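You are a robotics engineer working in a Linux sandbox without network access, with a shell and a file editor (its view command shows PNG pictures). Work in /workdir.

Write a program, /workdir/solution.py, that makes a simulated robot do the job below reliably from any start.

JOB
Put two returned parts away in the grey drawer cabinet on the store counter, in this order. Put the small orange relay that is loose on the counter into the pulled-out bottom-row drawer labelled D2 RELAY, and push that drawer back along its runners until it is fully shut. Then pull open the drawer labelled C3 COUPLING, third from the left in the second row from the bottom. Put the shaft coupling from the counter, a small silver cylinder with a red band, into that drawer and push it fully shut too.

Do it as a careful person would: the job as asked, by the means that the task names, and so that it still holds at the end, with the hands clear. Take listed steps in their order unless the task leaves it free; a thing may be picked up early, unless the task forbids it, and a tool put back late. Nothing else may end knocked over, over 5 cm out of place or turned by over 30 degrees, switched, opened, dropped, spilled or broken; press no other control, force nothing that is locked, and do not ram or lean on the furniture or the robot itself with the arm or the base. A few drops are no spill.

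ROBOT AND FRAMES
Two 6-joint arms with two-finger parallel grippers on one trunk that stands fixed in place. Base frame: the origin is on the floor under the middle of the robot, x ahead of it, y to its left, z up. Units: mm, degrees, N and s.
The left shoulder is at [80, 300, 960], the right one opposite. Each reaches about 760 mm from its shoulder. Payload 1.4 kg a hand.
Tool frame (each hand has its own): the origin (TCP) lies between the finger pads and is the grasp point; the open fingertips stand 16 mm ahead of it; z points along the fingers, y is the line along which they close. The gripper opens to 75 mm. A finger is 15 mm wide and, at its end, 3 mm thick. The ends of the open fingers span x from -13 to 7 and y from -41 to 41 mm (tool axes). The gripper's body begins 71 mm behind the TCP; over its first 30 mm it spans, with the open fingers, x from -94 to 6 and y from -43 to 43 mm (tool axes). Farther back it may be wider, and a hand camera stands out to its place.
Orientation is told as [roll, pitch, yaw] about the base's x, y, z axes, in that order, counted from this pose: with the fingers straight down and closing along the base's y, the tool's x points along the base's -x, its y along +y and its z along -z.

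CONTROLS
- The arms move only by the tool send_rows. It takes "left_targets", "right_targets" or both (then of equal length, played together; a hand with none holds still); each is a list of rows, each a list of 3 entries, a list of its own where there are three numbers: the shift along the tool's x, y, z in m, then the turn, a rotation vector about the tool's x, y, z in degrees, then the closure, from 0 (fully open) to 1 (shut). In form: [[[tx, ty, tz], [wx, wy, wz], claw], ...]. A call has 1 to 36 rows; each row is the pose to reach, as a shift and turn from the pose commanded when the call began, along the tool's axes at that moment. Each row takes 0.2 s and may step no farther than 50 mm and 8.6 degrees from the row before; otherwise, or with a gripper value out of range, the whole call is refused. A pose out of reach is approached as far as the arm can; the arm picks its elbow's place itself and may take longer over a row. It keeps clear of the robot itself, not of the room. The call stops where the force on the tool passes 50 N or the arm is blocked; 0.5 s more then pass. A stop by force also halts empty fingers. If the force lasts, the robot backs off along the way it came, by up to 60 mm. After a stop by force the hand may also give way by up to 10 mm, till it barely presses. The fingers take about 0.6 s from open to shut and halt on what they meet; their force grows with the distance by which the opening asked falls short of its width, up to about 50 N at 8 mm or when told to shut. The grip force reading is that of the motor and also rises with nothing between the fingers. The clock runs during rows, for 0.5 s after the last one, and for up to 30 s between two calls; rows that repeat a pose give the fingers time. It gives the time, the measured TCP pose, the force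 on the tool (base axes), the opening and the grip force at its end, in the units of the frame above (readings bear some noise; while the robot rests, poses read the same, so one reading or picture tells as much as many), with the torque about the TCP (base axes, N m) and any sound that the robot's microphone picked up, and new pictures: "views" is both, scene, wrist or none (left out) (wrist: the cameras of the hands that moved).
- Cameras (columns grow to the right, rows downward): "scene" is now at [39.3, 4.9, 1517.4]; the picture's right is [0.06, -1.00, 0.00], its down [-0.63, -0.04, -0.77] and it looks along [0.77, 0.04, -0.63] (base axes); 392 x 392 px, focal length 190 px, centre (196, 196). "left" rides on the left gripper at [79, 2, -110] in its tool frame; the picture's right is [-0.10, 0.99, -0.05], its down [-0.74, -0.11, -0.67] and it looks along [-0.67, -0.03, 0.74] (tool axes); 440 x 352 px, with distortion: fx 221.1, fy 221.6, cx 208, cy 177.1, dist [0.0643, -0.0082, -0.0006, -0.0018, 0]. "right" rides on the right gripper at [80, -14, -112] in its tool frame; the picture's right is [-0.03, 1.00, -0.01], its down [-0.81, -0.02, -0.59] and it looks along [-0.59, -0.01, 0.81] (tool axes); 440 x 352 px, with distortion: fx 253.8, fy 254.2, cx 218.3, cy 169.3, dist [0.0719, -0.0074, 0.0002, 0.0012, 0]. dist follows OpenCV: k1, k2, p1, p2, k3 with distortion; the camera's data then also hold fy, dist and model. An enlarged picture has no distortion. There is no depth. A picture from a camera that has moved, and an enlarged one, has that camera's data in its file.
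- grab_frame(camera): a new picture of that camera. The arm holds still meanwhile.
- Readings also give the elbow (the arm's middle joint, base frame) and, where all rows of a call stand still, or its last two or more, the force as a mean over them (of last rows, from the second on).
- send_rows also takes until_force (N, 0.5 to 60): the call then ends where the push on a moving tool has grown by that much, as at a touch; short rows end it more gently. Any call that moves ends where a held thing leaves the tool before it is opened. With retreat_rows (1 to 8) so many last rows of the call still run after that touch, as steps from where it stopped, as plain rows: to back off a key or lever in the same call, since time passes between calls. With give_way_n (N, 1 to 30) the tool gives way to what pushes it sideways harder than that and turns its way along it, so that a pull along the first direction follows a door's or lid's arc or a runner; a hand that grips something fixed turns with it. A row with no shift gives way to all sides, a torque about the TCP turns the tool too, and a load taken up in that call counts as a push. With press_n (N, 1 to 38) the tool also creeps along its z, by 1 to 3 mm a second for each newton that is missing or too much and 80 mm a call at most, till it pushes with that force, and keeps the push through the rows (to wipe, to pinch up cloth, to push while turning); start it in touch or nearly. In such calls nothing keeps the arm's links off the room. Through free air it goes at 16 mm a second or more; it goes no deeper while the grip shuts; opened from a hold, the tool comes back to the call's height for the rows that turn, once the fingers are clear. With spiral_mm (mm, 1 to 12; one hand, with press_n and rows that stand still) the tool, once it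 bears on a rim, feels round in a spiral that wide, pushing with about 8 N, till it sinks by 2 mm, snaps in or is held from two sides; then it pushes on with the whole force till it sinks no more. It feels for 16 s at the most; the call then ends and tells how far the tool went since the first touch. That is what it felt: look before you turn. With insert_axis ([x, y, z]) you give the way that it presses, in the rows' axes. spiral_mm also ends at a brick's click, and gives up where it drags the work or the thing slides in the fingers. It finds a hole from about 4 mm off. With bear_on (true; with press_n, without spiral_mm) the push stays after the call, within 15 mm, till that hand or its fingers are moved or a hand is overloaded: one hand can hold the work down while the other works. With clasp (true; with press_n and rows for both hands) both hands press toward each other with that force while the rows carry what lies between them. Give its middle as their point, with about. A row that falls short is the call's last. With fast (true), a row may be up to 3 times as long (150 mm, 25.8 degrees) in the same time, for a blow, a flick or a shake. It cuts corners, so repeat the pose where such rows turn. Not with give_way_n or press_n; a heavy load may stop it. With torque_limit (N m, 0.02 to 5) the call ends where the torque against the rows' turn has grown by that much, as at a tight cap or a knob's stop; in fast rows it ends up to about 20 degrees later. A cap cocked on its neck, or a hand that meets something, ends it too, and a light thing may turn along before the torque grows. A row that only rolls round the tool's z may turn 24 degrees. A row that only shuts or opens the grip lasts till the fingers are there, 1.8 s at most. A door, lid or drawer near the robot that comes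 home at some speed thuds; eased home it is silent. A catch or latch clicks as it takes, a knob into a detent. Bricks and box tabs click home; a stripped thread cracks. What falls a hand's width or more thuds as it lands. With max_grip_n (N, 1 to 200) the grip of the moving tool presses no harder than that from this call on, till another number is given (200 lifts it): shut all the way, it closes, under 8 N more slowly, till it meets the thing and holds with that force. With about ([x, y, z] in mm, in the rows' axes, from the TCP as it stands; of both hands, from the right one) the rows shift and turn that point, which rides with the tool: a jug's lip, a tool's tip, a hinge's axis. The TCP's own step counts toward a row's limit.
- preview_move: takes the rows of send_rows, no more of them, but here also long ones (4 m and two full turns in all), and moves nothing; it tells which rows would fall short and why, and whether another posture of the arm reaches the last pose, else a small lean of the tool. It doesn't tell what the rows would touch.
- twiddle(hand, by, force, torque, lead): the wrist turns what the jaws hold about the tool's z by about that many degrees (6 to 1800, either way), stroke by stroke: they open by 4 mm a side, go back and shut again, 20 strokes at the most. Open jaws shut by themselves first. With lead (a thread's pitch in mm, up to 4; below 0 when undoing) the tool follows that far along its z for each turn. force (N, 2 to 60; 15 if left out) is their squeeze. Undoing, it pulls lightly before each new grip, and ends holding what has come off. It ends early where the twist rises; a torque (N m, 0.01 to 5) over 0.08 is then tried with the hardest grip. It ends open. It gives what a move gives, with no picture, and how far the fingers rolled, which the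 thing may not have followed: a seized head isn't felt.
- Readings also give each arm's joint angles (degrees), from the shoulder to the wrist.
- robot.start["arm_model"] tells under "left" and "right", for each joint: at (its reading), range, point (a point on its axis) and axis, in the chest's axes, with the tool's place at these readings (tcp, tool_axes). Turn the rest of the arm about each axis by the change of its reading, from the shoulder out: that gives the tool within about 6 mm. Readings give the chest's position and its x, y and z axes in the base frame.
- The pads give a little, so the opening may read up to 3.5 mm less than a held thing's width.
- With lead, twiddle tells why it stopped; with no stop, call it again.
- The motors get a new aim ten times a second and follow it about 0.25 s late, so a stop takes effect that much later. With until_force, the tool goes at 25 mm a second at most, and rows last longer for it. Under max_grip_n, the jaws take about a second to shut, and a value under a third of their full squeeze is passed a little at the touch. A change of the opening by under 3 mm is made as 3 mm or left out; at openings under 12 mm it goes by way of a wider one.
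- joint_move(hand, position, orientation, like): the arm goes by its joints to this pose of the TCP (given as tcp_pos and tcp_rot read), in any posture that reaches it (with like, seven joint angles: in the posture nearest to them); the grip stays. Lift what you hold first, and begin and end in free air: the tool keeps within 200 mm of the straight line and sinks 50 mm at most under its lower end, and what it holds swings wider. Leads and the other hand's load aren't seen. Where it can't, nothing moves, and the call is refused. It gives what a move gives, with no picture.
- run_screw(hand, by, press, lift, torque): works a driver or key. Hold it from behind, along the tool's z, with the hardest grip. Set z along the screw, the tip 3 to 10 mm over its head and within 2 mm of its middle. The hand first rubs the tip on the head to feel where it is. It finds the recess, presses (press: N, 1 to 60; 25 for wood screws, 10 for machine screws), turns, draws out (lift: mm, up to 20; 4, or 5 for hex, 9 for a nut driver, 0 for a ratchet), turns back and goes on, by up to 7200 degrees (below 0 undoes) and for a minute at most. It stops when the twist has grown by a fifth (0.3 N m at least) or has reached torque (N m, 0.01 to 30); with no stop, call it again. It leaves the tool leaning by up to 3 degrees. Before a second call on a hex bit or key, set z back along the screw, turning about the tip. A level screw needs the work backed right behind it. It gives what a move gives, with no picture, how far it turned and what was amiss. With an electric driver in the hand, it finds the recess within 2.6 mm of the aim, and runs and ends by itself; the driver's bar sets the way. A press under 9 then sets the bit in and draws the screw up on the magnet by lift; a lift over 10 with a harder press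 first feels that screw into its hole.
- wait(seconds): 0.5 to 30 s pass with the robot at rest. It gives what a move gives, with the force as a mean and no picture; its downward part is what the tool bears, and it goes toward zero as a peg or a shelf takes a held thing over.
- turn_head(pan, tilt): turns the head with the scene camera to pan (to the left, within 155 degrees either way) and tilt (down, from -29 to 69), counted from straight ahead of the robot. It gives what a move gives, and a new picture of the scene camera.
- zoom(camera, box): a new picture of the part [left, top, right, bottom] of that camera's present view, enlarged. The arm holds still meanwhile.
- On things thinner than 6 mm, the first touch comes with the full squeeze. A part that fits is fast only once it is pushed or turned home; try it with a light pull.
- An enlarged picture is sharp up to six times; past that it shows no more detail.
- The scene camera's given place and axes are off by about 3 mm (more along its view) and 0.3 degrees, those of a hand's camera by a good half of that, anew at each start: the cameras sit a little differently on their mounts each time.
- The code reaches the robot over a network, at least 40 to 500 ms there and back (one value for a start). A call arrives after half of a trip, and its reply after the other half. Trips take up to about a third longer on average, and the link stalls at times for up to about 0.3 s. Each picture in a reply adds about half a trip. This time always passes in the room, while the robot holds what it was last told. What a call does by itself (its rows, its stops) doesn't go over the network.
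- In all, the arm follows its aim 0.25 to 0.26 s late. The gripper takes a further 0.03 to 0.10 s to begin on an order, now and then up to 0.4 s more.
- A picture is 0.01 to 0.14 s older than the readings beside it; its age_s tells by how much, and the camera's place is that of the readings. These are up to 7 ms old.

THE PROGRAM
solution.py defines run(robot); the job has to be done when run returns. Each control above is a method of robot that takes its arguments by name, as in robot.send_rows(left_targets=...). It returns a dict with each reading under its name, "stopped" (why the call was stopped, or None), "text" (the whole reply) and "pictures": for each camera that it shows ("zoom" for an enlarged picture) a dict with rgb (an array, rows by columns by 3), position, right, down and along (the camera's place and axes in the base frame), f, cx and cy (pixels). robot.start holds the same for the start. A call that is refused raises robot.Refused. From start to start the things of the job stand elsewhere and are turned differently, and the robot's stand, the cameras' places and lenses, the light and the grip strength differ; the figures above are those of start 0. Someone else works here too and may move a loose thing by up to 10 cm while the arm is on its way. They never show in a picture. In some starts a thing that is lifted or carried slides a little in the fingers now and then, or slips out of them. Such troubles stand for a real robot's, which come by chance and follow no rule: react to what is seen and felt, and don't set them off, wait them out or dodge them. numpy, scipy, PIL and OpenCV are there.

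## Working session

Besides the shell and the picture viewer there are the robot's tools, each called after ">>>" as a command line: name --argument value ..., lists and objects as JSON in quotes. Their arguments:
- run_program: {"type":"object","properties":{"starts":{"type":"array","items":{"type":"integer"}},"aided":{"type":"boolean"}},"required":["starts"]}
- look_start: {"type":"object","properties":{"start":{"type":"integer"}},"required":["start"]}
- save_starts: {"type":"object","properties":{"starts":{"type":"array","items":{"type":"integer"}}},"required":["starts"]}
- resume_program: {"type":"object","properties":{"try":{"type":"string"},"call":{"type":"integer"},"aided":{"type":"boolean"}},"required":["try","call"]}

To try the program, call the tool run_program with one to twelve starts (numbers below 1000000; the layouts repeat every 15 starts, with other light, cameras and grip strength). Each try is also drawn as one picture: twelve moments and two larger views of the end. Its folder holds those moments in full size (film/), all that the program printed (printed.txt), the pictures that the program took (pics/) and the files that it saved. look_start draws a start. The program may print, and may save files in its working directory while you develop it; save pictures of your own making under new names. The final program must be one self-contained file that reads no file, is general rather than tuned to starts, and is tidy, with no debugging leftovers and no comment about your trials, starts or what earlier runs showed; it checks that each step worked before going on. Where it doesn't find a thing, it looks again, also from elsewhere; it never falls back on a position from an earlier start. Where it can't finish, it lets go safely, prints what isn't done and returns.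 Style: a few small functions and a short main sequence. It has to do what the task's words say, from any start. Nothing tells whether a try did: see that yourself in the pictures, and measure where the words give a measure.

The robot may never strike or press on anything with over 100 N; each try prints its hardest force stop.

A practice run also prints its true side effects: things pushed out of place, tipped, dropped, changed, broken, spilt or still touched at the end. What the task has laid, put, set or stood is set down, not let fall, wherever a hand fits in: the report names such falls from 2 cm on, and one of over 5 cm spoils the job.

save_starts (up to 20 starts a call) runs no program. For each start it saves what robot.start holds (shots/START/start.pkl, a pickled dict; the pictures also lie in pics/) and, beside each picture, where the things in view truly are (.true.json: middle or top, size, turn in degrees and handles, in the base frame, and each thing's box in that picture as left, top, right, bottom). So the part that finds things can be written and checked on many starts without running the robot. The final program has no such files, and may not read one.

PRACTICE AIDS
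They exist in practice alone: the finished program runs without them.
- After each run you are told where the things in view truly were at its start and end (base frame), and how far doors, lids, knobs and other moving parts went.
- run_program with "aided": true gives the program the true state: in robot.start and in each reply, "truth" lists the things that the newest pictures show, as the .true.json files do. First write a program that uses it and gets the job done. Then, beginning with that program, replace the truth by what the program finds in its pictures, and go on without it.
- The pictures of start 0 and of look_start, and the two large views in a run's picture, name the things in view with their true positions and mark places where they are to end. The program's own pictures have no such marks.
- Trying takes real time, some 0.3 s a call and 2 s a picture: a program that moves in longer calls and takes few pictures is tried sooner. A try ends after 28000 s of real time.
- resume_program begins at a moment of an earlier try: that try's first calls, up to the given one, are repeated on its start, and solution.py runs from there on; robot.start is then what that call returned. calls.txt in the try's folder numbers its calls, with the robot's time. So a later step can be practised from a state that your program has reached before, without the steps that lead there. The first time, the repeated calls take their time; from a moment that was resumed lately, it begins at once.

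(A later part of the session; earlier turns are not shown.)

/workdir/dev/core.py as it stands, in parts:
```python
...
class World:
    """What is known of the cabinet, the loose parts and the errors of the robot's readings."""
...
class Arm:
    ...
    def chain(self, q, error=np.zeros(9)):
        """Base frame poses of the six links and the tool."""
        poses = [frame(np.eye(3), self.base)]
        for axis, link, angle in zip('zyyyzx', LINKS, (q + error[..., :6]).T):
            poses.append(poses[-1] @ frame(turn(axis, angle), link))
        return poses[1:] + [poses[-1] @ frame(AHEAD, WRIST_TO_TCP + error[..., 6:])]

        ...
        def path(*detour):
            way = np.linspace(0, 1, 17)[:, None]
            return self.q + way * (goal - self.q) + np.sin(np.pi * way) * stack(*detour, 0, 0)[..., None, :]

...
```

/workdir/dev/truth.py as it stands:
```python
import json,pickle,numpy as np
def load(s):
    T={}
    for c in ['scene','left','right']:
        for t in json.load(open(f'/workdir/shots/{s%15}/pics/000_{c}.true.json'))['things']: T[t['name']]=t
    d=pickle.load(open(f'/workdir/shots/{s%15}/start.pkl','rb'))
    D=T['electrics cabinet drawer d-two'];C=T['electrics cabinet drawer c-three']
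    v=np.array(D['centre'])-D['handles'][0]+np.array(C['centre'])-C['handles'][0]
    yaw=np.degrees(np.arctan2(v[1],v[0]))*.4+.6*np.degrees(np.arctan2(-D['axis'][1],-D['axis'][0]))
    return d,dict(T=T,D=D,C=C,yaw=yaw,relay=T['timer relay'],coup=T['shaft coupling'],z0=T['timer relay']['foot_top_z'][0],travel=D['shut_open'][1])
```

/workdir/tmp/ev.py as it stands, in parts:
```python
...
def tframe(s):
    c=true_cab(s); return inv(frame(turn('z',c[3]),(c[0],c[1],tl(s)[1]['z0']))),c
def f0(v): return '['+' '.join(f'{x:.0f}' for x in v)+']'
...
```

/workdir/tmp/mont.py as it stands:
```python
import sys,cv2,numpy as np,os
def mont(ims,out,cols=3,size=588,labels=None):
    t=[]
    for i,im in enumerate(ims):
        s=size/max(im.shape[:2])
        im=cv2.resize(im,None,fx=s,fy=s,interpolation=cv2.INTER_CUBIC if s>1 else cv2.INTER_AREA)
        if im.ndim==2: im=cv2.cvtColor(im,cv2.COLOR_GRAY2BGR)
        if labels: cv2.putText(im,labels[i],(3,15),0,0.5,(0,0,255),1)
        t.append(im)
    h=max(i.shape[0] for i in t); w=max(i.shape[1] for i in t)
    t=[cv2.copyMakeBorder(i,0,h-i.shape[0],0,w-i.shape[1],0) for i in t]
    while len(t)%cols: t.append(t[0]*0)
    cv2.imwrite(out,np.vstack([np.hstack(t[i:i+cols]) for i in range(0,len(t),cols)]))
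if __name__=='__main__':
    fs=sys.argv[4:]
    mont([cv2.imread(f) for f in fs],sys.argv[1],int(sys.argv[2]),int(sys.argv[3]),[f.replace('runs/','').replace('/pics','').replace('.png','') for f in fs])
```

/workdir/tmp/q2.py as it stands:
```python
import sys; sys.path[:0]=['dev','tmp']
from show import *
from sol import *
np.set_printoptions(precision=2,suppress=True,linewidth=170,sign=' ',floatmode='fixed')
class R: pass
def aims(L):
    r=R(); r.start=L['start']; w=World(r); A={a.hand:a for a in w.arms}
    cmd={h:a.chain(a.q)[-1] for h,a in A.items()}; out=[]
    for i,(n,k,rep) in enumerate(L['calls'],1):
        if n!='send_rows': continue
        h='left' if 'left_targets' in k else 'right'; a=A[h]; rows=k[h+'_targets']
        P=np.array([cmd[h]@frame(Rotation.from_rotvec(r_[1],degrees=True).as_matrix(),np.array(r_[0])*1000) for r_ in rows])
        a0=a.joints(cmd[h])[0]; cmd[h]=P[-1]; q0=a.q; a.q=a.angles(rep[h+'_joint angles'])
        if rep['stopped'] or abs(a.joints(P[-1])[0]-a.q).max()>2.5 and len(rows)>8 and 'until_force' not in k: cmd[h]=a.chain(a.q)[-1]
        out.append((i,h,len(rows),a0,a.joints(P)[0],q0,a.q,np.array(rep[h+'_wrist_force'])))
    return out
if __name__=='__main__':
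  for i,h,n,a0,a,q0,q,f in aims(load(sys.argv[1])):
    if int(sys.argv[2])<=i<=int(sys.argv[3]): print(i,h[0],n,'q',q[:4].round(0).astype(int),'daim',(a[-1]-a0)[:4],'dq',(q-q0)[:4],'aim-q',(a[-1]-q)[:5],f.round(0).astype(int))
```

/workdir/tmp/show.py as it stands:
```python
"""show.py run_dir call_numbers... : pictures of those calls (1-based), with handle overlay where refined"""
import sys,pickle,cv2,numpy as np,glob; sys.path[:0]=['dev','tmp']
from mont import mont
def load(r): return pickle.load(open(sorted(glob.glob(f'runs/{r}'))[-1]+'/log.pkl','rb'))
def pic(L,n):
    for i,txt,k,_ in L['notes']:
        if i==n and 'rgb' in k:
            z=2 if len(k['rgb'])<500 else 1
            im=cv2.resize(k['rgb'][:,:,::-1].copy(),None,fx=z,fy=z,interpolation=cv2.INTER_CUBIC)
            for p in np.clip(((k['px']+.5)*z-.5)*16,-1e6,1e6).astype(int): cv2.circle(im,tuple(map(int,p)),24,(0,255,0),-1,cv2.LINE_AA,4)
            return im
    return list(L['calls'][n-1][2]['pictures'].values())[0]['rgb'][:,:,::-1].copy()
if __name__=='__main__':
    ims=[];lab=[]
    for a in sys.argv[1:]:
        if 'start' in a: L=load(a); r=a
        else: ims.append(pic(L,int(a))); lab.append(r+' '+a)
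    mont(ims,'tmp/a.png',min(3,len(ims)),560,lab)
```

>>> run_program --starts '[1,7,10,12,3]' --aided true

```text
start 1: the program ran to its end; ended at 300 s after 129 calls; force stops 0; side effects: shaft coupling was let fall 2 cm into its place; picture: runs/012_start1/film.png
truly, at the start (base frame, mm): timer relay middle [536.0, -132.0, 827.0], turned 8.0 degrees; electrics cabinet drawer d-two middle [636.0, -23.0, 852.0], slid to 141.0 (shut 0.0, open 141.0); electrics cabinet drawer c-three middle [771.0, -167.0, 961.0], slid to 0.0 (shut 0.0, open 141.0); shaft coupling middle [462.0, -162.0, 826.0], turned -8.0 degrees; issue card middle [441.0, 250.0, 809.0], turned -88.0 degrees; pre-inked stamp middle [482.0, 441.0, 842.0], turned -92.0 degrees; electrics cabinet drawer d-four middle [765.0, -305.0, 852.0], slid to 0.0 (shut 0.0, open 141.0); electrics cabinet drawer c-four middle [765.0, -305.0, 961.0], slid to -0.0 (shut 0.0, open 141.0); camera cable middle [632.0, -598.0, 813.0]; fittings cabinet drawer d-four middle [788.0, 307.0, 850.0], slid to 0.0 (shut 0.0, open 144.0); electrics cabinet drawer d-three middle [771.0, -167.0, 852.0], slid to 0.0 (shut 0.0, open 141.0); fittings cabinet drawer c-four middle [788.0, 307.0, 956.0], slid to 0.0 (shut 0.0, open 144.0); electrics cabinet drawer b-four middle [765.0, -305.0, 1070.0], slid to 0.0 (shut 0.0, open 141.0); fittings cabinet drawer d-three middle [794.0, 451.0, 850.0], slid to 0.0 (shut 0.0, open 144.0); fittings cabinet drawer b-four middle [788.0, 307.0, 1062.0], slid to 0.0 (shut 0.0, open 144.0); fittings cabinet drawer c-three middle [794.0, 451.0, 956.0], slid to 0.0 (shut 0.0, open 144.0)
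truly, at the end (base frame, mm): timer relay middle [797.0, -33.0, 845.0], turned -8.0 degrees; electrics cabinet drawer d-two middle [777.0, -29.0, 852.0], slid to 0.0 (shut 0.0, open 141.0); electrics cabinet drawer c-three middle [771.0, -167.0, 961.0], slid to -0.0 (shut 0.0, open 141.0); pre-inked stamp middle [482.0, 441.0, 842.0], turned -92.0 degrees; issue card middle [441.0, 250.0, 809.0], turned -88.0 degrees
truly, parts that move: electrics cabinet drawer d-two slides from 0 (shut) to 141 (open) mm: 141 at the start, -0 to 141 on the way, 0 at the end; electrics cabinet drawer c-three slides from 0 (shut) to 141 (open) mm: 0 at the start, 0 to 141 on the way, -0 at the end; electrics cabinet drawer d-four slides from 0 (shut) to 141 (open) mm: 0 at the start, 0 to 0 on the way, 0 at the end; electrics cabinet drawer c-four slides from 0 (shut) to 141 (open) mm: -0 at the start, -0 to -0 on the way, -0 at the end; fittings cabinet drawer d-four slides from 0 (shut) to 144 (open) mm: 0 at the start, 0 to 0 on the way, 0 at the end; electrics cabinet drawer d-three slides from 0 (shut) to 141 (open) mm: 0 at the start, 0 to 0 on the way, 0 at the end; fittings cabinet drawer c-four slides from 0 (shut) to 144 (open) mm: 0 at the start, 0 to 0 on the way, 0 at the end; electrics cabinet drawer b-four slides from 0 (shut) to 141 (open) mm: 0 at the start, 0 to 0 on the way, 0 at the end
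  return _methods._mean(a, axis=axis, dtype=dtype,
  ret = ret.dtype.type(ret / rcount)

start 7: the program ran to its end; ended at 165 s after 84 calls; force stops 0; side effects: none; picture: runs/012_start7/film.png
truly, at the start (base frame, mm): timer relay middle [367.0, 61.0, 889.0], turned -82.0 degrees; electrics cabinet drawer d-two middle [680.0, 112.0, 917.0], slid to 138.8 (shut 0.0, open 147.0); electrics cabinet drawer c-three middle [816.0, -40.0, 1036.0], slid to 0.0 (shut 0.0, open 147.0); shaft coupling middle [399.0, -48.0, 888.0], turned -19.0 degrees; issue card middle [445.0, 401.0, 870.0], turned -87.0 degrees
truly, at the end (base frame, mm): timer relay middle [367.0, 61.0, 889.0], turned -82.0 degrees; electrics cabinet drawer d-two middle [680.0, 112.0, 917.0], slid to 138.8 (shut 0.0, open 147.0); electrics cabinet drawer c-three middle [816.0, -40.0, 1036.0], slid to 0.0 (shut 0.0, open 147.0); shaft coupling middle [399.0, -48.0, 888.0], turned -19.0 degrees; issue card middle [445.0, 401.0, 870.0], turned -87.0 degrees
truly, parts that move: electrics cabinet drawer d-two slides from 0 (shut) to 147 (open) mm: 138.8 at the start, 138.8 to 138.8 on the way, 138.8 at the end; electrics cabinet drawer c-three slides from 0 (shut) to 147 (open) mm: 0 at the start, 0 to 0 on the way, 0 at the end; electrics cabinet drawer b-one slides from 0 (shut) to 147 (open) mm: 0 at the start, 0 to 0 on the way, 0 at the end; electrics cabinet drawer b-two slides from 0 (shut) to 147 (open) mm: 0 at the start, 0 to 0 on the way, 0 at the end; electrics cabinet drawer c-one slides from 0 (shut) to 147 (open) mm: 0 at the start, 0 to 0 on the way, 0 at the end; electrics cabinet drawer c-two slides from 0 (shut) to 147 (open) mm: 0 at the start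, 0 to 0 on the way, 0 at the end; electrics cabinet drawer a-one slides from 0 (shut) to 147 (open) mm: 0 at the start, 0 to 0 on the way, 0 at the end; electrics cabinet drawer a-two slides from 0 (shut) to 147 (open) mm: 0 at the start, 0 to 0 on the way, 0 at the end
Trying again: the relay is no longer where it was seen.
Trying again: the relay is no longer where it was seen.
Trying again: the relay is no longer where it was seen.
Trying again: the relay is no longer where it was seen.
Trying again: the relay is no longer where it was seen.
Stopped, as the relay is no longer where it was seen. Not done: put the relay into D2, shut D2, put the coupling into C3, shut C3.

start 10: the program ran to its end; ended at 465 s after 201 calls; force stops 0; side effects: shaft coupling was let fall 3 cm into its place; picture: runs/012_start10/film.png
truly, at the start (base frame, mm): timer relay middle [437.0, 271.0, 795.0], turned 172.0 degrees; electrics cabinet drawer d-two middle [534.0, 369.0, 821.0], slid to 132.7 (shut 0.0, open 140.0); electrics cabinet drawer c-three middle [731.0, 334.0, 931.0], slid to 0.0 (shut 0.0, open 140.0); shaft coupling middle [527.0, 223.0, 793.0], turned 57.0 degrees; issue card middle [206.0, 467.0, 777.0], turned -48.0 degrees; electrics cabinet drawer c-two middle [638.0, 451.0, 931.0], slid to 0.0 (shut 0.0, open 140.0); electrics cabinet drawer d-one middle [545.0, 569.0, 821.0], slid to 0.0 (shut 0.0, open 140.0); electrics cabinet drawer b-two middle [638.0, 451.0, 1041.0], slid to 0.0 (shut 0.0, open 140.0); electrics cabinet drawer d-three middle [731.0, 334.0, 821.0], slid to 0.0 (shut 0.0, open 140.0); electrics cabinet drawer b-one middle [545.0, 569.0, 1041.0], slid to 0.0 (shut 0.0, open 140.0); electrics cabinet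 drawer b-three middle [731.0, 334.0, 1041.0], slid to 0.0 (shut 0.0, open 140.0); electrics cabinet drawer a-two middle [638.0, 451.0, 1151.0], slid to 0.0 (shut 0.0, open 140.0); electrics cabinet drawer a-one middle [545.0, 569.0, 1151.0], slid to 0.0 (shut 0.0, open 140.0); fittings cabinet drawer c-four middle [422.0, 727.0, 919.0], slid to 0.0 (shut 0.0, open 139.0); electrics cabinet drawer a-three middle [731.0, 334.0, 1151.0], slid to 0.0 (shut 0.0, open 140.0); fittings cabinet drawer d-four middle [422.0, 727.0, 817.0], slid to 0.0 (shut 0.0, open 139.0)
truly, at the end (base frame, mm): timer relay middle [653.0, 463.0, 814.0], turned 127.0 degrees; electrics cabinet drawer d-two middle [638.0, 451.0, 821.0], slid to -0.0 (shut 0.0, open 140.0); electrics cabinet drawer c-three middle [731.0, 334.0, 931.0], slid to 0.0 (shut 0.0, open 140.0); electrics cabinet drawer a-one middle [545.0, 569.0, 1151.0], slid to 0.0 (shut 0.0, open 140.0); electrics cabinet drawer b-one middle [545.0, 569.0, 1041.0], slid to 0.0 (shut 0.0, open 140.0); fittings cabinet drawer a-four middle [422.0, 727.0, 1122.0], slid to 0.0 (shut 0.0, open 139.0); electrics cabinet drawer c-one middle [545.0, 569.0, 931.0], slid to 0.0 (shut 0.0, open 140.0); electrics cabinet drawer a-two middle [638.0, 451.0, 1151.0], slid to 0.0 (shut 0.0, open 140.0); issue card middle [206.0, 467.0, 777.0], turned -48.0 degrees; electrics cabinet drawer b-two middle [638.0, 451.0, 1041.0], slid to 0.0 (shut 0.0, open 140.0); fittings cabinet drawer c-four middle [422.0, 727.0, 919.0], slid to 0.0 (shut 0.0, open 139.0); fittings cabinet drawer a-three middle [336.0, 835.0, 1122.0], slid to 0.0 (shut 0.0, open 139.0); electrics cabinet drawer c-two middle [638.0, 451.0, 931.0], slid to 0.0 (shut 0.0, open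 140.0); pre-inked stamp middle [155.0, 662.0, 809.0], turned -52.0 degrees; electrics cabinet drawer d-one middle [545.0, 569.0, 821.0], slid to 0.0 (shut 0.0, open 140.0); fittings cabinet drawer d-four middle [422.0, 727.0, 817.0], slid to 0.0 (shut 0.0, open 139.0)
truly, parts that move: electrics cabinet drawer d-two slides from 0 (shut) to 140 (open) mm: 132.7 at the start, -0 to 132.7 on the way, -0 at the end; electrics cabinet drawer c-three slides from 0 (shut) to 140 (open) mm: 0 at the start, 0 to 120.1 on the way, 0 at the end; electrics cabinet drawer c-two slides from 0 (shut) to 140 (open) mm: 0 at the start, 0 to 0 on the way, 0 at the end; electrics cabinet drawer d-one slides from 0 (shut) to 140 (open) mm: 0 at the start, 0 to 0 on the way, 0 at the end; electrics cabinet drawer b-two slides from 0 (shut) to 140 (open) mm: 0 at the start, 0 to 0 on the way, 0 at the end; electrics cabinet drawer d-three slides from 0 (shut) to 140 (open) mm: 0 at the start, 0 to 0 on the way, 0 at the end; electrics cabinet drawer b-one slides from 0 (shut) to 140 (open) mm: 0 at the start, 0 to 0 on the way, 0 at the end; electrics cabinet drawer b-three slides from 0 (shut) to 140 (open) mm: 0 at the start, 0 to 0 on the way, 0 at the end
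  return _methods._mean(a, axis=axis, dtype=dtype,
  ret = ret.dtype.type(ret / rcount)
Trying again: the coupling left the fingers.
Trying again: the coupling left the fingers.
Trying again: C3 does not go home.

start 12: the program ran to its end; ended at 377 s after 174 calls; force stops 0; side effects: none; picture: runs/012_start12/film.png
truly, at the start (base frame, mm): timer relay middle [391.0, -51.0, 810.0], turned -9.0 degrees; electrics cabinet drawer d-two floor top [608.0, -34.0, 810.0], turned -96.0 degrees; electrics cabinet drawer d-two middle [606.0, -34.0, 833.0], slid to 137.3 (shut 0.0, open 149.0); electrics cabinet drawer c-three middle [728.0, -196.0, 934.0], slid to 0.0 (shut 0.0, open 149.0); shaft coupling middle [511.0, -153.0, 810.0], turned -6.0 degrees; issue card middle [445.0, 264.0, 793.0], turned -92.0 degrees; pre-inked stamp middle [543.0, 443.0, 825.0], turned -96.0 degrees; plug-in relay middle [604.0, -64.0, 828.0], turned -11.0 degrees; electrics cabinet drawer c-four middle [713.0, -344.0, 934.0], slid to 0.0 (shut 0.0, open 149.0); electrics cabinet drawer d-four middle [713.0, -344.0, 833.0], slid to 0.0 (shut 0.0, open 149.0); electrics cabinet drawer d-three middle [728.0, -196.0, 833.0], slid to 0.0 (shut 0.0, open 149.0); electrics cabinet drawer b-four middle [713.0, -344.0, 1035.0], slid to 0.0 (shut 0.0, open 149.0); camera cable middle [602.0, -584.0, 797.0]; plug-in relay middle [611.0, -4.0, 828.0], turned -10.0 degrees; electrics cabinet drawer b-three middle [728.0, -196.0, 1035.0], slid to 0.0 (shut 0.0, open 149.0); fittings cabinet drawer c-four middle [786.0, 301.0, 937.0], slid to 0.0 (shut 0.0, open 141.0)
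truly, at the end (base frame, mm): electrics cabinet drawer d-two middle [742.0, -47.0, 833.0], slid to -0.0 (shut 0.0, open 149.0); electrics cabinet drawer c-three middle [728.0, -196.0, 934.0], slid to -0.0 (shut 0.0, open 149.0); issue card middle [445.0, 264.0, 793.0], turned -92.0 degrees; pre-inked stamp middle [543.0, 443.0, 825.0], turned -96.0 degrees; electrics cabinet drawer a-four middle [713.0, -344.0, 1136.0], slid to 0.0 (shut 0.0, open 149.0)
truly, parts that move: electrics cabinet drawer d-two slides from 0 (shut) to 149 (open) mm: 137.3 at the start, -0 to 137.3 on the way, -0 at the end; electrics cabinet drawer c-three slides from 0 (shut) to 149 (open) mm: 0 at the start, 0 to 132.5 on the way, -0 at the end; electrics cabinet drawer c-four slides from 0 (shut) to 149 (open) mm: 0 at the start, 0 to 0 on the way, 0 at the end; electrics cabinet drawer d-four slides from 0 (shut) to 149 (open) mm: 0 at the start, 0 to 0 on the way, 0 at the end; electrics cabinet drawer d-three slides from 0 (shut) to 149 (open) mm: 0 at the start, 0 to 0 on the way, 0 at the end; electrics cabinet drawer b-four slides from 0 (shut) to 149 (open) mm: 0 at the start, 0 to 0 on the way, 0 at the end; electrics cabinet drawer b-three slides from 0 (shut) to 149 (open) mm: 0 at the start, 0 to 0 on the way, 0 at the end; fittings cabinet drawer c-four slides from 0 (shut) to 141 (open) mm: 0 at the start, 0 to 0 on the way, 0 at the end

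start 3: the program ran to its end; ended at 448 s after 193 calls; force stops 1, the hardest at 52 N; side effects: shaft coupling was let fall 3 cm into its place; picture: runs/012_start3/film.png
truly, at the start (base frame, mm): timer relay middle [540.0, -190.0, 803.0], turned -53.0 degrees; electrics cabinet drawer d-two middle [770.0, -148.0, 828.0], slid to 145.5 (shut 0.0, open 146.0); electrics cabinet drawer c-three middle [910.0, -288.0, 935.0], slid to 0.0 (shut 0.0, open 146.0); shaft coupling middle [566.0, -283.0, 801.0], turned 14.0 degrees; pre-inked stamp middle [577.0, 302.0, 817.0], turned -92.0 degrees; issue card middle [599.0, 115.0, 785.0], turned -88.0 degrees
truly, at the end (base frame, mm): timer relay middle [908.0, -186.0, 856.0], turned -2.0 degrees; electrics cabinet drawer d-two middle [914.0, -154.0, 828.0], slid to 1.2 (shut 0.0, open 146.0); electrics cabinet drawer c-three middle [908.0, -288.0, 935.0], slid to 1.5 (shut 0.0, open 146.0); shaft coupling middle [939.0, -289.0, 927.0], turned 15.0 degrees; pre-inked stamp middle [577.0, 302.0, 817.0], turned -92.0 degrees
truly, parts that move: electrics cabinet drawer d-two slides from 0 (shut) to 146 (open) mm: 145.5 at the start, 1 to 145.5 on the way, 1.2 at the end; electrics cabinet drawer c-three slides from 0 (shut) to 146 (open) mm: 0 at the start, 0 to 145.5 on the way, 1.5 at the end; electrics cabinet drawer b-three slides from 0 (shut) to 146 (open) mm: 0 at the start, 0 to 0 on the way, 0 at the end; electrics cabinet drawer b-two slides from 0 (shut) to 146 (open) mm: 0 at the start, 0 to 0 on the way, 0 at the end; electrics cabinet drawer a-three slides from 0 (shut) to 146 (open) mm: 0 at the start, 0 to 0 on the way, 0 at the end; electrics cabinet drawer c-two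 slides from 0 (shut) to 146 (open) mm: 0 at the start, 0 to 0 on the way, 0 at the end; electrics cabinet drawer a-two slides from 0 (shut) to 146 (open) mm: 0 at the start, 0 to 0 on the way, 0 at the end; electrics cabinet drawer b-four slides from 0 (shut) to 146 (open) mm: 0 at the start, 0 to 0 on the way, 0 at the end
Trying again: C3 does not go home.
```

```bash
cd /workdir && python3 tmp/ev.py 012; for s in 10 3; do echo == $s; grep -v "travel\|refine\|look\|^[a-z]" runs/012_start$s/notes.txt | grep -A1 "slide\|handle\|out \|TROUBLE\|gripped" | grep -v "^--\|part\|sight"| cut -c1-150; done; sed -n 8,28p runs/012_start7/notes.txt | grep -v travel | cut -c1-120;python3 tmp/show.py 012_start7 34
```

```text
012_start1 129 off[-0 1 -1] in[-1 -0 2] 47:[119 -0 -1 34 16] err[-2 -2 -0] servo[-0 -0 1] t2 off[-0 1 -1] in[0 0 2] 111:[73 -21 0 55 19] err[-1 -1 1] servo[-1 -0 0] t19
012_start3 193 off[-4 -3 1] in[-0 -3 1] 52:[91 -37 0 30 40] err[-3 1 -3] servo[-1 -1 -0] t10 off[-0 1 -2] in[-0 -2 1] 119:[114 -2 3 21 35] err[-1 1 -4] servo[-0 0 -2] t15 !149:resync !176:C3 does not go home !177:resync !180:resync !192:resync
012_start7 84 !34:the relay is no longer where it was seen !44:the relay is no longer where it was seen !54:the relay is no longer where it was seen !64:the relay is no longer where it was seen !74:the relay is no longer where it was seen
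012_start10 201 off[0 -1 3] in[-1 0 2] 49:[120 0 0 36 19] err[3 -0 -5] servo[1 0 -1] t1 off[-1 -1 -2] !106:the coupling left the fingers off[-2 -2 -2] !123:the coupling left the fingers off[-1 -1 -3] in[-0 1 2] 154:[79 8 -1 51 25] err[1 0 -0] servo[0 0 1] t14 !199:C3 does not go home
012_start12 174 off[-0 -1 1] in[-1 -3 3] 46:[118 2 1 36 15] err[1 -1 -2] servo[0 -1 0] t3 off[-1 2 -0] in[-0 -3 2] 102:aside err[-0 -2 -2] servo[-1 -0 -0] t0 off[0 2 -0] in[0 -2 3] 143:[73 -30 -0 58 14] err[-2 0 -2] servo[-0 -0 -1] t21
== 10
20 out D2 132.20 0.46
22 lost [2.4 8.4 2.0 3.4] [-10.5 -0.4 -5.0 -3.0 -1.200 5.0 5.0 -6.8 -5.0 9.0 -7.6 0.0]
26 out D2 131.82 0.40
37 gripped 25.30
38 move [-186.0 -25.5 63.7] [-0.5 0.850 -3.6] 0 [-0.5 0.850 -3.6]
54 out D2 132.29 0.40
54 slide D2 -6 [12.1 -11.7 0.3 5.5] [-20.0 47.2 54.3 -83.4 45.4 70.5] 9.28 [-2.1 52.6 31.8 -69.7 28.1 76.3] 36.51
58 move [-180.6 10.3 66.4] [-0.3 0.6 -0.791] 0 [-0.3 0.6 -0.791]
62 handle 7.30
63 move [0.739 1.116 57.2] [-5.0 -0.5 2.4] 0 [-5.0 -0.5 2.4]
67 out D2 -0.08 0.62
69 lost [2.3 8.9 8.8 1.9] [-6.5 -5.2 0.0 -0.5 -0.4 0.0 0.0 0.4 0.0 9.0 -3.6 5.0]
77 out C3 -0.07 0.69
77 slide C3 138.90 [0.0 -0.5 -0.833 3.2] [-11.3 48.7 15.5 -62.7 49.3 -94.9] 46.13 [-27.7 39.5 36.6 -74.6 65.7 -94.9] 26.70
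81 move [-48.2 -149.0 166.1] [-1.009 0.758 1.4] 0 [-1.009 0.758 1.4]
86 handle 7.50
87 move [-142.1 -149.4 166.1] [17.5 -0.2 0.931] 0 [17.5 -0.2 0.931]
91 out C3 119.79 0.64
104 gripped 28.20
105 move [-147.3 -103.4 58.4] [-2.7 1.5 -4.3] 0 [-2.7 1.5 -4.3]
106 TROUBLE t: 235.4
106 SETBACK the coupling left the fingers
108 out C3 119.84 0.64
121 gripped 28.10
122 move [-213.9 -95.8 58.5] [-1.7 0.716 -1.8] 0 [-1.7 0.716 -1.8]
123 TROUBLE t: 268.6
123 SETBACK the coupling left the fingers
125 out C3 119.71 0.64
138 gripped 28.10
139 move [-215.8 -77.4 58.3] [-0.951 1.223 -3.2] 0 [-0.951 1.223 -3.2]
159 out C3 120.24 0.64
159 slide C3 -6 [-0.0 -0.1 -0.4 3.9] [-25.4 40.5 34.0 -73.1 63.9 -95.2] 29.82 [-11.1 49.3 13.7 -61.7 49.5 -95.2] 45.51
163 move [-169.2 -149.9 166.6] [-0.801 1.3 -0.1] 0 [-0.801 1.3 -0.1]
167 handle 7.50
168 move [2.1 -149.9 166.6] [-16.2 -0.915 3.2] 0 [-16.2 -0.915 3.2]
172 out C3 11.22 0.69
172 slide C3 -14 [0.0 0.0 -0.4 4.8] [-12.9 48.0 17.1 -63.3 51.3 -95.6] 44.73 [-10.5 50.3 12.0 -60.5 48.8 -95.6] 44.73
176 move [-61.1 -150.0 166.8] [0.1 0.899 2.2] 0 [0.1 0.899 2.2]
183 handle 7.50
184 move [9.2 -150.0 166.8] [-14.6 -0.778 0.5] 0 [-14.6 -0.778 0.5]
188 out C3 2.79 0.69
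188 slide C3 -24 [0.0 0.0 -0.1 6.7] [-12.4 48.1 16.1 -62.5 50.9 -95.6] 44.84 [-9.9 50.6 10.7 -59.5 48.3 -95.6] 44.84
192 move [-54.5 -149.8 166.5] [-1.3 1.155 1.7] 0 [-1.3 1.155 1.7]
196 handle 7.30
197 TROUBLE t: 451.0
197 move [17.3 -149.8 166.5] [-22.8 -0.3 0.962] 0 [-22.8 -0.3 0.962]
201 out C3 -0.06 0.69
201 cpu 94.30
== 3
20 out D2 145.92 0.68
22 lost [2.6 3.2 9.8 1.6] [-12.0 0.4 -5.0 -0.5 -0.4 0.0 1.000 -0.4 -5.0 11.5 3.6 5.0]
26 out D2 145.20 0.67
41 gripped 19.80
42 move [-286.0 -45.7 63.8] [-2.2 -0.0 -5.5] 0 [-2.2 -0.0 -5.5]
57 out D2 144.93 0.68
57 slide D2 -6 [4.7 -0.0 0.5 4.8] [14.4 63.2 12.1 -72.8 -15.3 95.9] 30.44 [10.1 93.0 -58.6 -32.0 -11.0 95.5] 4.71
61 move [-194.6 0.0 58.8] [0.3 -1.068 2.1] 0 [0.3 -1.068 2.1]
65 handle 7.50
66 move [1.191 0.0 55.1] [1.180 -1.6 8.0] 0 [1.180 -1.6 8.0]
70 out D2 1.10 0.72
72 lost [3.8 8.6 6.2 1.9] [-11.0 6.8 5.0 -1.000 0.4 0.0 0.0 0.4 0.0 10.5 -5.2 0.0]
80 out C3 0.05 0.75
80 slide C3 152.89 [0.0 -0.0 0.4 2.5] [-2.7 71.3 -34.3 -38.7 1.5 94.3] 32.60 [-2.9 43.9 24.4 -70.0 1.6 94.3] 36.03
84 move [-47.6 -134.0 162.1] [-0.978 1.008 2.4] 0 [-0.978 1.008 2.4]
89 handle 7.50
90 move [-155.4 -134.0 162.1] [7.9 -0.3 2.0] 0 [7.9 -0.3 2.0]
94 out C3 145.64 0.74
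105 gripped 27.80
106 move [-260.5 -143.4 56.8] [-1.9 -0.2 -5.5] 0 [-1.9 -0.2 -5.5]
124 out C3 145.36 0.76
124 slide C3 -6 [0.0 -0.0 0.5 3.3] [-2.7 44.7 22.3 -69.2 1.5 94.3] 37.66 [-2.7 72.9 -37.8 -37.2 1.5 94.3] 27.17
128 move [-193.7 -133.7 161.7] [-0.976 1.3 1.275] 0 [-0.976 1.3 1.275]
132 handle 7.50
133 TROUBLE t: 317.1
133 move [2.7 -133.7 161.7] [-5.5 2.2 4.0] 0 [-5.5 2.2 4.0]
137 out C3 1.62 0.75
137 slide C3 -14 [0.0 -0.0 0.2 4.7] [-2.5 70.3 -32.2 -40.3 1.7 94.3] 36.25 [-2.5 75.3 -42.5 -34.9 1.7 94.3] 20.64
141 move [-51.3 -133.6 161.7] [0.3 -0.3 2.2] 0 [0.3 -0.3 2.2]
145 handle 7.50
146 TROUBLE t: 348.9
146 move [9.3 -133.6 161.7] [-14.0 4.8 2.9] 0 [-14.0 4.8 2.9]
150 out C3 1.99 0.76
150 slide C3 -24 [0.0 -0.0 0.805 5.8] [-2.7 69.5 -30.7 -40.9 1.7 94.3] 38.66 [-2.7 78.3 -49.1 -31.3 1.7 94.3] 12.68
158 move [-52.7 -133.5 161.6] [-4.9 -2.8 -4.3] 4 [-0.1 -0.4 -1.3]
173 handle 7.50
174 TROUBLE t: 399.5
174 move [18.2 -133.5 161.6] [-23.9 0.764 1.5] 0 [-23.9 0.764 1.5]
178 out C3 1.66 0.76
178 slide C3 -6 [0.0 -0.0 0.2 3.9] [-2.7 70.1 -32.1 -40.2 1.9 94.3] 36.37 [-2.7 72.4 -36.9 -37.7 1.9 94.3] 28.71
180 RESYNC [0.3 0.819 -2.6 0.5 0.1 0.2]
188 handle 7.50
189 TROUBLE t: 435.6
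189 move [2.1 -133.5 161.6] [-4.8 2.9 2.6] 0 [-4.8 2.9 2.6]
193 out C3 1.45 0.75
193 cpu 80.58
22 look
22 lost [2.0 7.1 3.6 1.9] [-9.0 -5.2 -5.0 -2.0 -0.4 5.0 0.0 -2.0 0.0 11.5 3.6 5.0]
22 refine 19 36 1.26 7.84 [41.9 16.8 1.3] [689.1 96.5 886.8 -0.735 0.958 1.038]
22 refine 90 104 0.27 1.93 [-1.7 1.3 3.1] [718.8 112.6 872.5 -0.701 0.991 1.074]
22 refine 87 103 0.27 1.90 [-1.8 1.084 2.8] [719.0 112.7 872.7 -0.702 0.991 1.074]
22 refine 40 49 0.50 6.67 [28.0 28.4 -70.0] [694.1 98.4 908.2 -0.906 0.949 1.026]
24 look
24 refine 51 62 0.26 2.01 [-4.6 2.5 0.3] [725.7 112.0 867.2 -0.769 0.999 1.083]
26 out D2 139.55 0.64
30 part 1.85 relay [-352.8 -55.1 18.9] 99.18 [28.9 21.7 37.7] True
30 part 1.54 coupling [-320.7 -163.6 18.2] 20.00 [31.3 31.7 36.3] True
33 move [-360.2 -8.9 97.2] [-0.3 -0.1 -0.993] 0 [-0.3 -0.1 -0.993]
34 look
34 refine 26 29 0.45 0.96 [0.6 -0.2 0.4] [725.5 113.1 867.3 -0.768 1.000 1.084]
34 sight [9.0 7.5 3.5]
34 sight [147.1 -43.1 30.2]
34 SETBACK the relay is no longer where it was seen
```

View /workdir/tmp/a.png

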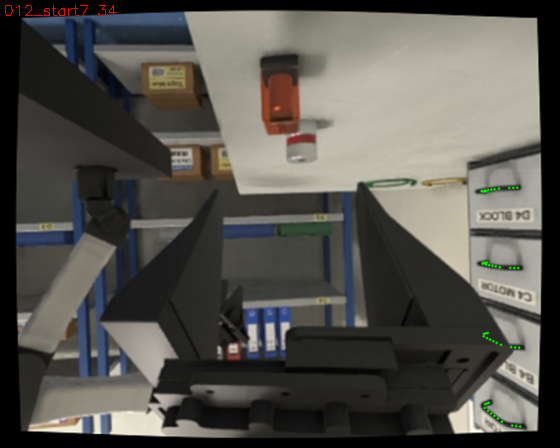

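```bash
cd /workdir && cat > tmp/dr.py <<'E'
import sys; sys.path[:0]=['dev','tmp']
from ev import *
L=load(sys.argv[1]); T,c=tframe(int(sys.argv[1].split('start')[1]))
R_=[tuple(map(int,a.split('-'))) for a in sys.argv[2:]]
for i,(n,k,r) in enumerate(L['calls'],1):
    if n=='send_rows' and any(a<=i<=b for a,b in R_):
        h='left' if 'left_targets' in k else 'right'; tr=r.get('truth') or []
        print(i,len(k[h+'_targets']),f"t{r['t']:.0f}",(T@(*r[h+'_tcp_pos'],1))[:3],'F',f0(T[:3,:3]@r[h+'_wrist_force']),r[h+'_grip_width'],*[f"{t['name'][-5:]}={t['now']}" for t in tr if t['name'].endswith(('ics cabinet drawer d-two','ics cabinet drawer c-three'))],
          *[f"{t['name'][6]}{f0((T@(*t['centre'],1))[:3])}t{t['tilt']}" for t in tr if t['name'] in('timer relay','shaft coupling')],r['stopped'] or '',[l for l in r['text'].split('\n') if 'sound' in l or 'heard' in l] or '')
E
python3 tmp/dr.py 012_start3 64-68 89-92 131-135 145-148 173-176; python3 tmp/dr.py 012_start10 86-89 104-107 121-124 138-141 167-169 183-185 196-199
```

```text
64 3 t135 [-155.2   -2.1   67.5] F [-5 -0 3] 35.8 d-two=145.5 three=0.0 r[-53 -31 71]t0 c[-247 -142 16]t0  
65 2 t137 [-154.9   -1.9   67.9] F [-3 -1 2] 7.5 d-two=145.4 three=0.0 r[-53 -31 71]t0 c[-247 -142 16]t0  
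66 24 t145 [-5.4 -5.6 73.1] F [-16 -3 6] 7.5 d-two=1.1 three=0.0 r[91 -32 71]t0 c[-247 -142 16]t0  
67 2 t146 [-5.3 -5.7 70.9] F [-7 -2 3] 36.5 d-two=1.0 three=0.0 r[91 -32 71]t0 c[-247 -142 16]t0  
68 8 t149 [-64.4  -4.5  64.6] F [6 1 -4] 36.5 d-two=1.2 three=0.0 r[91 -32 71]t0 c[-247 -142 16]t0  
89 2 t200 [ -10.7 -132.4  175.8] F [-4 -0 0] 7.5 d-two=1.2 three=-0.0 r[91 -32 71]t0 c[-247 -142 16]t0  
90 26 t208 [-156.4 -133.6  175.8] F [20 -0 -3] 7.5 d-two=1.2 three=145.5 r[91 -32 71]t0 c[-247 -142 16]t0  
91 2 t209 [-163.0 -133.8  164.5] F [5 0 -4] 35.5 d-two=1.2 three=145.5 r[91 -32 71]t0 c[-247 -142 16]t0  
92 8 t212 [-222.1 -133.4  160.9] F [3 -0 -3] 35.5 d-two=1.2 three=145.5 r[91 -32 71]t0 c[-247 -142 16]t0  
131 3 t307 [-157.0 -131.7  173.8] F [-5 0 1] 34.8 d-two=1.2 three=145.5 r[91 -32 71]t0 c[-20 -133 142]t0 c[-47 -106 142]t0 c[-47 -162 142]t0  
132 2 t310 [-156.5 -131.8  174.4] F [-2 -0 2] 7.5 d-two=1.2 three=145.4 r[91 -32 71]t0 c[-20 -133 142]t0 c[-47 -106 142]t0 c[-47 -162 142]t0  
133 24 t317 [ -11.8 -131.1  175.8] F [-6 -0 2] 7.5 d-two=1.2 three=-0.0 r[91 -32 71]t0 c[126 -134 142]t0 c[98 -107 142]t0 c[98 -163 142]t0 stopped in row 24 (right hand): the force on the tool changed by as much as was asked; the commanded pose now lies on the row's line, as far along as the tool got ['heard: thud']
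134 2 t319 [ -11.7 -131.4  176.0] F [-3 0 -1] 35.5 d-two=1.2 three=-0.0 r[91 -32 71]t0 c[126 -134 142]t0 c[98 -107 142]t0 c[98 -163 142]t0  
135 7 t321 [ -69.8 -131.3  168.0] F [5 -0 -3] 35.5 d-two=1.2 three=1.6 r[91 -32 71]t0 c[125 -134 142]t0 c[97 -107 142]t0 c[97 -162 142]t0  
145 2 t347 [ -15.2 -135.1  176.1] F [-5 1 1] 7.5 d-two=1.2 three=1.7 r[91 -32 71]t0 c[125 -134 142]t0  
146 3 t349 [ -14.4 -132.0  176.1] F [0 -2 0] 7.5 d-two=1.2 three=0.5 r[91 -32 71]t0 c[126 -134 142]t0 stopped in row 3 (right hand): the force on the tool passed its limit at 52 N (the readings are from after the stop); the commanded pose is now the measured one 
147 2 t350 [ -13.3 -135.0  174.1] F [-1 -1 0] 35.5 d-two=1.2 three=0.5 r[91 -32 71]t0 c[126 -134 142]t0  
148 7 t353 [ -70.7 -136.2  166.8] F [7 -0 -3] 35.5 d-two=1.2 three=2.0 r[91 -32 71]t0 c[125 -134 142]t0  
173 2 t397 [ -16.7 -135.3  176.4] F [1 0 -0] 7.5 d-two=1.2 three=1.9 r[91 -32 71]t0 c[125 -134 142]t0  
174 6 t400 [ -15.7 -134.6  175.8] F [-2 0 0] 7.5 d-two=1.2 three=0.5 r[91 -32 71]t0 c[126 -134 142]t0 stopped in row 4 (right hand): the force on the tool changed by as much as was asked; the commanded pose now lies on the row's line, as far along as the tool got 
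175 2 t401 [ -14.8 -136.5  173.0] F [-4 -1 -1] 36.5 d-two=1.2 three=0.5 r[91 -32 71]t0 c[126 -134 142]t0  
176 7 t403 [ -72.4 -137.7  166.2] F [8 -1 -3] 36.5 d-two=1.2 three=1.7 r[91 -32 71]t0 c[125 -134 142]t0  
86 2 t186 [   4.9 -152.5  163.5] F [-1 1 3] 7.5 d-two=-0.0 three=0.0 r[112 -0 37]t0 c[-136 -110 16]t0  
87 24 t194 [-119.0 -153.4  163.9] F [15 -7 -3] 7.5 d-two=-0.0 three=119.8 r[112 -0 37]t0 c[-136 -110 16]t0  
88 2 t195 [-139.2 -157.0  160.3] F [2 -4 -2] 36.6 d-two=-0.0 three=120.1 r[112 -0 37]t0 c[-136 -110 16]t0  
89 8 t197 [-200.1 -157.5  158.5] F [1 -2 -3] 36.6 d-two=-0.0 three=120.1 r[112 -0 37]t0 c[-136 -110 16]t0  
104 2 t230 [-135.0 -113.1   24.6] F [-2 1 2] 28.2 d-two=-0.0 three=120.1 r[112 -0 37]t0 c[-137 -112 16]t0  
105 6 t232 [-148.3 -101.9   48.0] F [2 -2 -3] 28.2 d-two=-0.0 three=120.1 r[112 -0 37]t0 c[-150 -99 39]t1  
106 9 t235 [-178.6  -83.7   85.5] F [0 -0 0] 0.0 d-two=-0.0 three=120.1 r[112 -0 37]t0 c[-203 -103 16]t0 stopped in row 9 (left hand): the held thing left the tool; the commanded pose is now the measured one 
107 17 t242 [-192.2  205.6  345.2] F [-1 -3 -5] 0.0 d-two=-0.0 three=120.1 r[112 -0 37]t0 c[-203 -103 16]t0  
121 2 t266 [-202.8 -104.7   24.7] F [-1 1 1] 28.1 d-two=-0.0 three=120.1 r[112 -0 37]t0 c[-204 -104 16]t0  
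122 6 t268 [-212.8  -92.4   51.1] F [1 -2 -2] 28.7 d-two=-0.0 three=120.1 r[112 -0 37]t0 c[-210 -86 17]t3  
123 8 t269 [-213.0  -92.0   52.9] F [0 -0 -0] 0.0 d-two=-0.0 three=120.1 r[112 -0 37]t0 c[-208 -86 16]t0 stopped in row 1 (left hand): the held thing left the tool; the commanded pose is now the measured one 
124 18 t276 [-191.6  209.8  345.5] F [-2 2 -7] 0.0 d-two=-0.0 three=120.1 r[112 -0 37]t0 c[-208 -86 16]t0  
138 2 t299 [-206.1  -87.5   21.8] F [-1 0 -0] 28.1 d-two=-0.0 three=120.1 r[112 -0 37]t0 c[-208 -85 16]t0  
139 6 t301 [-213.6  -76.3   49.0] F [1 -2 -3] 28.1 d-two=-0.0 three=120.1 r[112 -0 37]t0 c[-216 -74 43]t1  
140 9 t304 [-236.4  -43.3   86.0] F [3 -3 -2] 28.1 d-two=-0.0 three=120.1 r[112 -0 37]t0 c[-238 -41 80]t1  
141 33 t317 [ -47.3 -140.9  267.1] F [1 -2 2] 28.1 d-two=-0.0 three=120.1 r[112 -0 37]t0 c[-54 -140 258]t1  
167 2 t368 [-116.4 -153.6  163.3] F [-2 1 3] 7.5 d-two=-0.0 three=120.1 r[112 -0 37]t0 c[-55 -138 145]t0 c[-26 -182 145]t0 c[-26 -119 145]t0  
168 20 t375 [  -5.8 -153.5  163.2] F [-18 9 5] 7.5 d-two=-0.0 three=12.1 r[112 -0 37]t0 c[53 -139 145]t0 c[82 -181 145]t0 c[82 -120 145]t0  
169 2 t376 [   5.4 -153.9  166.1] F [-7 4 4] 36.4 d-two=-0.0 three=11.3 r[112 -0 37]t0 c[53 -139 145]t0 c[83 -182 145]t0 c[82 -120 145]t0  
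183 2 t413 [  -8.7 -154.3  163.8] F [2 -2 1] 7.5 d-two=-0.0 three=11.3 r[112 -0 37]t0 c[53 -139 145]t0  
184 5 t415 [   1.4 -154.2  163.0] F [-17 13 4] 7.5 d-two=-0.0 three=3.4 r[112 -0 37]t0 c[61 -139 145]t0  
185 2 t416 [  13.2 -153.5  166.7] F [-5 3 2] 36.4 d-two=-0.0 three=3.0 r[112 -0 37]t0 c[61 -139 145]t0  
196 2 t448 [  -2.8 -154.2  163.6] F [-3 2 1] 7.3 d-two=-0.0 three=3.0 r[112 -0 37]t0 c[61 -139 145]t0  
197 5 t451 [   0.8 -154.1  163.8] F [-1 -1 0] 7.3 d-two=-0.0 three=0.0 r[112 -0 37]t0 c[65 -139 145]t0 stopped in row 5 (left hand): the force on the tool changed by as much as was asked; the commanded pose now lies on the row's line, as far along as the tool got ['heard: thud']
198 2 t452 [   0.6 -154.9  163.9] F [0 0 0] 36.4 d-two=-0.0 three=0.0 r[112 -0 37]t0 c[65 -139 145]t0  
199 8 t455 [ -57.7 -155.7  158.3] F [3 -3 -2] 36.4 d-two=-0.0 three=0.0 r[112 -0 37]t0 c[65 -139 145]t0  
```

```bash
cd /workdir && cat > tmp/q5.py <<'E'
import sys; sys.path[:0]=['dev','tmp']
from q2 import *
import matplotlib; matplotlib.use('Agg'); import matplotlib.pyplot as plt
E
python3 tmp/q5.py 2>&1 | tail -1; cat > tmp/q5.py <<'E'
import sys; sys.path[:0]=['dev','tmp']
from q2 import *
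ALL=[]
for r_ in '010_start0 011_start3 011_start6 012_start1 012_start7 012_start10 012_start12 012_start3'.split():
    L=load(r_); r=R(); r.start=L['start']; w=World(r); D=[]
    for i,h,n,a0,a,q0,q,f in aims(L):
        k,rep=L['calls'][i-1][1:]
        if rep['stopped']: break
        if n<3 or 'until_force' in k or 2<rep[h+'_grip_width']<12 or q[2]<-58: continue
        arm=w.arms[h=='right']; ch=arm.chain(q); ext=[norm(ch[j][:2,3]-arm.base[:2])*np.sign((ch[j][:2,3]-arm.base[:2])@ch[0][:2,0]) for j in (2,3,6)]
        path=np.vstack([a0,a]); sg=np.zeros(6)
        for j in range(6):
            far=np.flatnonzero(abs(path[:,j]-path[-1,j])>2.5)
            if len(far):
                seg=path[far[-1]:,j]; s=np.sign(seg[-1]-seg[0])
                if (s*(seg-seg[-1])).max()<.05: sg[j]=s
        D.append(np.r_[sg,a[-1]-q,ext])
    D=np.array(D); ALL.append(D)
    o=[]
    for j in range(6):
        m=D[:,j]!=0; e={1:D[m,13]/250-1,2:(D[m,14]-D[m,12])/200-2,3:(D[m,14]-D[m,13])/100-2}.get(j)
        A=np.c_[np.ones(m.sum()),D[m,j]] if e is None else np.c_[np.ones(m.sum()),D[m,j],e,e*D[m,j]]
        c=np.linalg.lstsq(A,D[m,6+j],rcond=None)[0]; o.append(str(c)+f'{np.std(A@c-D[m,6+j]):.2f}')
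    print(r_[4:],*o)
E
python3 tmp/q5.py
```

```text
ModuleNotFoundError: No module named 'matplotlib'
start0 [-0.02  0.20]0.21 [-0.10  0.57 -0.24  0.44]0.20 [-0.00  0.38 -0.30  0.44]0.29 [-0.16  0.56  0.01  0.16]0.24 [-0.06  0.28]0.25 [ 0.08  0.29]0.17
start3 [ 0.08  0.13]0.17 [-0.06  0.56 -0.23  0.46]0.14 [-0.13  0.54  0.08  0.25]0.23 [-0.04  0.59 -0.05  0.06]0.32 [-0.08  0.21]0.24 [ 0.06  0.30]0.16
start6 [ 0.03  0.18]0.13 [-0.09  0.53 -0.03  0.53]0.22 [-0.11  0.48  0.21  0.12]0.41 [ 0.08  0.47  0.02  0.11]0.27 [-0.07  0.25]0.22 [ 0.02  0.32]0.17
start1 [-0.04  0.24]0.10 [-0.04  0.62 -0.31  0.35]0.16 [-0.07  0.46 -0.20  0.37]0.28 [-0.16  0.49  0.14  0.16]0.30 [-0.00  0.36]0.20 [-0.00  0.32]0.17
start7 [-0.03  0.19]0.19 [ 0.19  0.23  0.17 -0.23]0.16 [ 0.09  0.30  0.75 -0.23]0.21 [-0.16  0.53 -0.20  0.08]0.16 [-0.07  0.28]0.18 [ 0.02  0.20]0.16
start10 [ 0.02  0.26]0.26 [-0.10  0.55 -0.34  0.42]0.23 [-0.10  0.43  0.04  0.11]0.28 [-0.07  0.47 -0.07  0.13]0.33 [-0.01  0.40]0.24 [-0.02  0.33]0.25
start12 [ 0.06  0.21]0.20 [-0.01  0.55 -0.18  0.49]0.15 [-0.12  0.48 -0.04  0.26]0.20 [-0.08  0.56  0.10  0.24]0.26 [-0.05  0.33]0.25 [ 0.02  0.29]0.22
start3 [-0.01  0.17]0.12 [-0.06  0.61 -0.27  0.44]0.14 [-0.02  0.56  0.05  0.47]0.26 [-0.18  0.56 -0.04  0.15]0.35 [ 0.00  0.31]0.24 [ 0.03  0.24]0.20
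```

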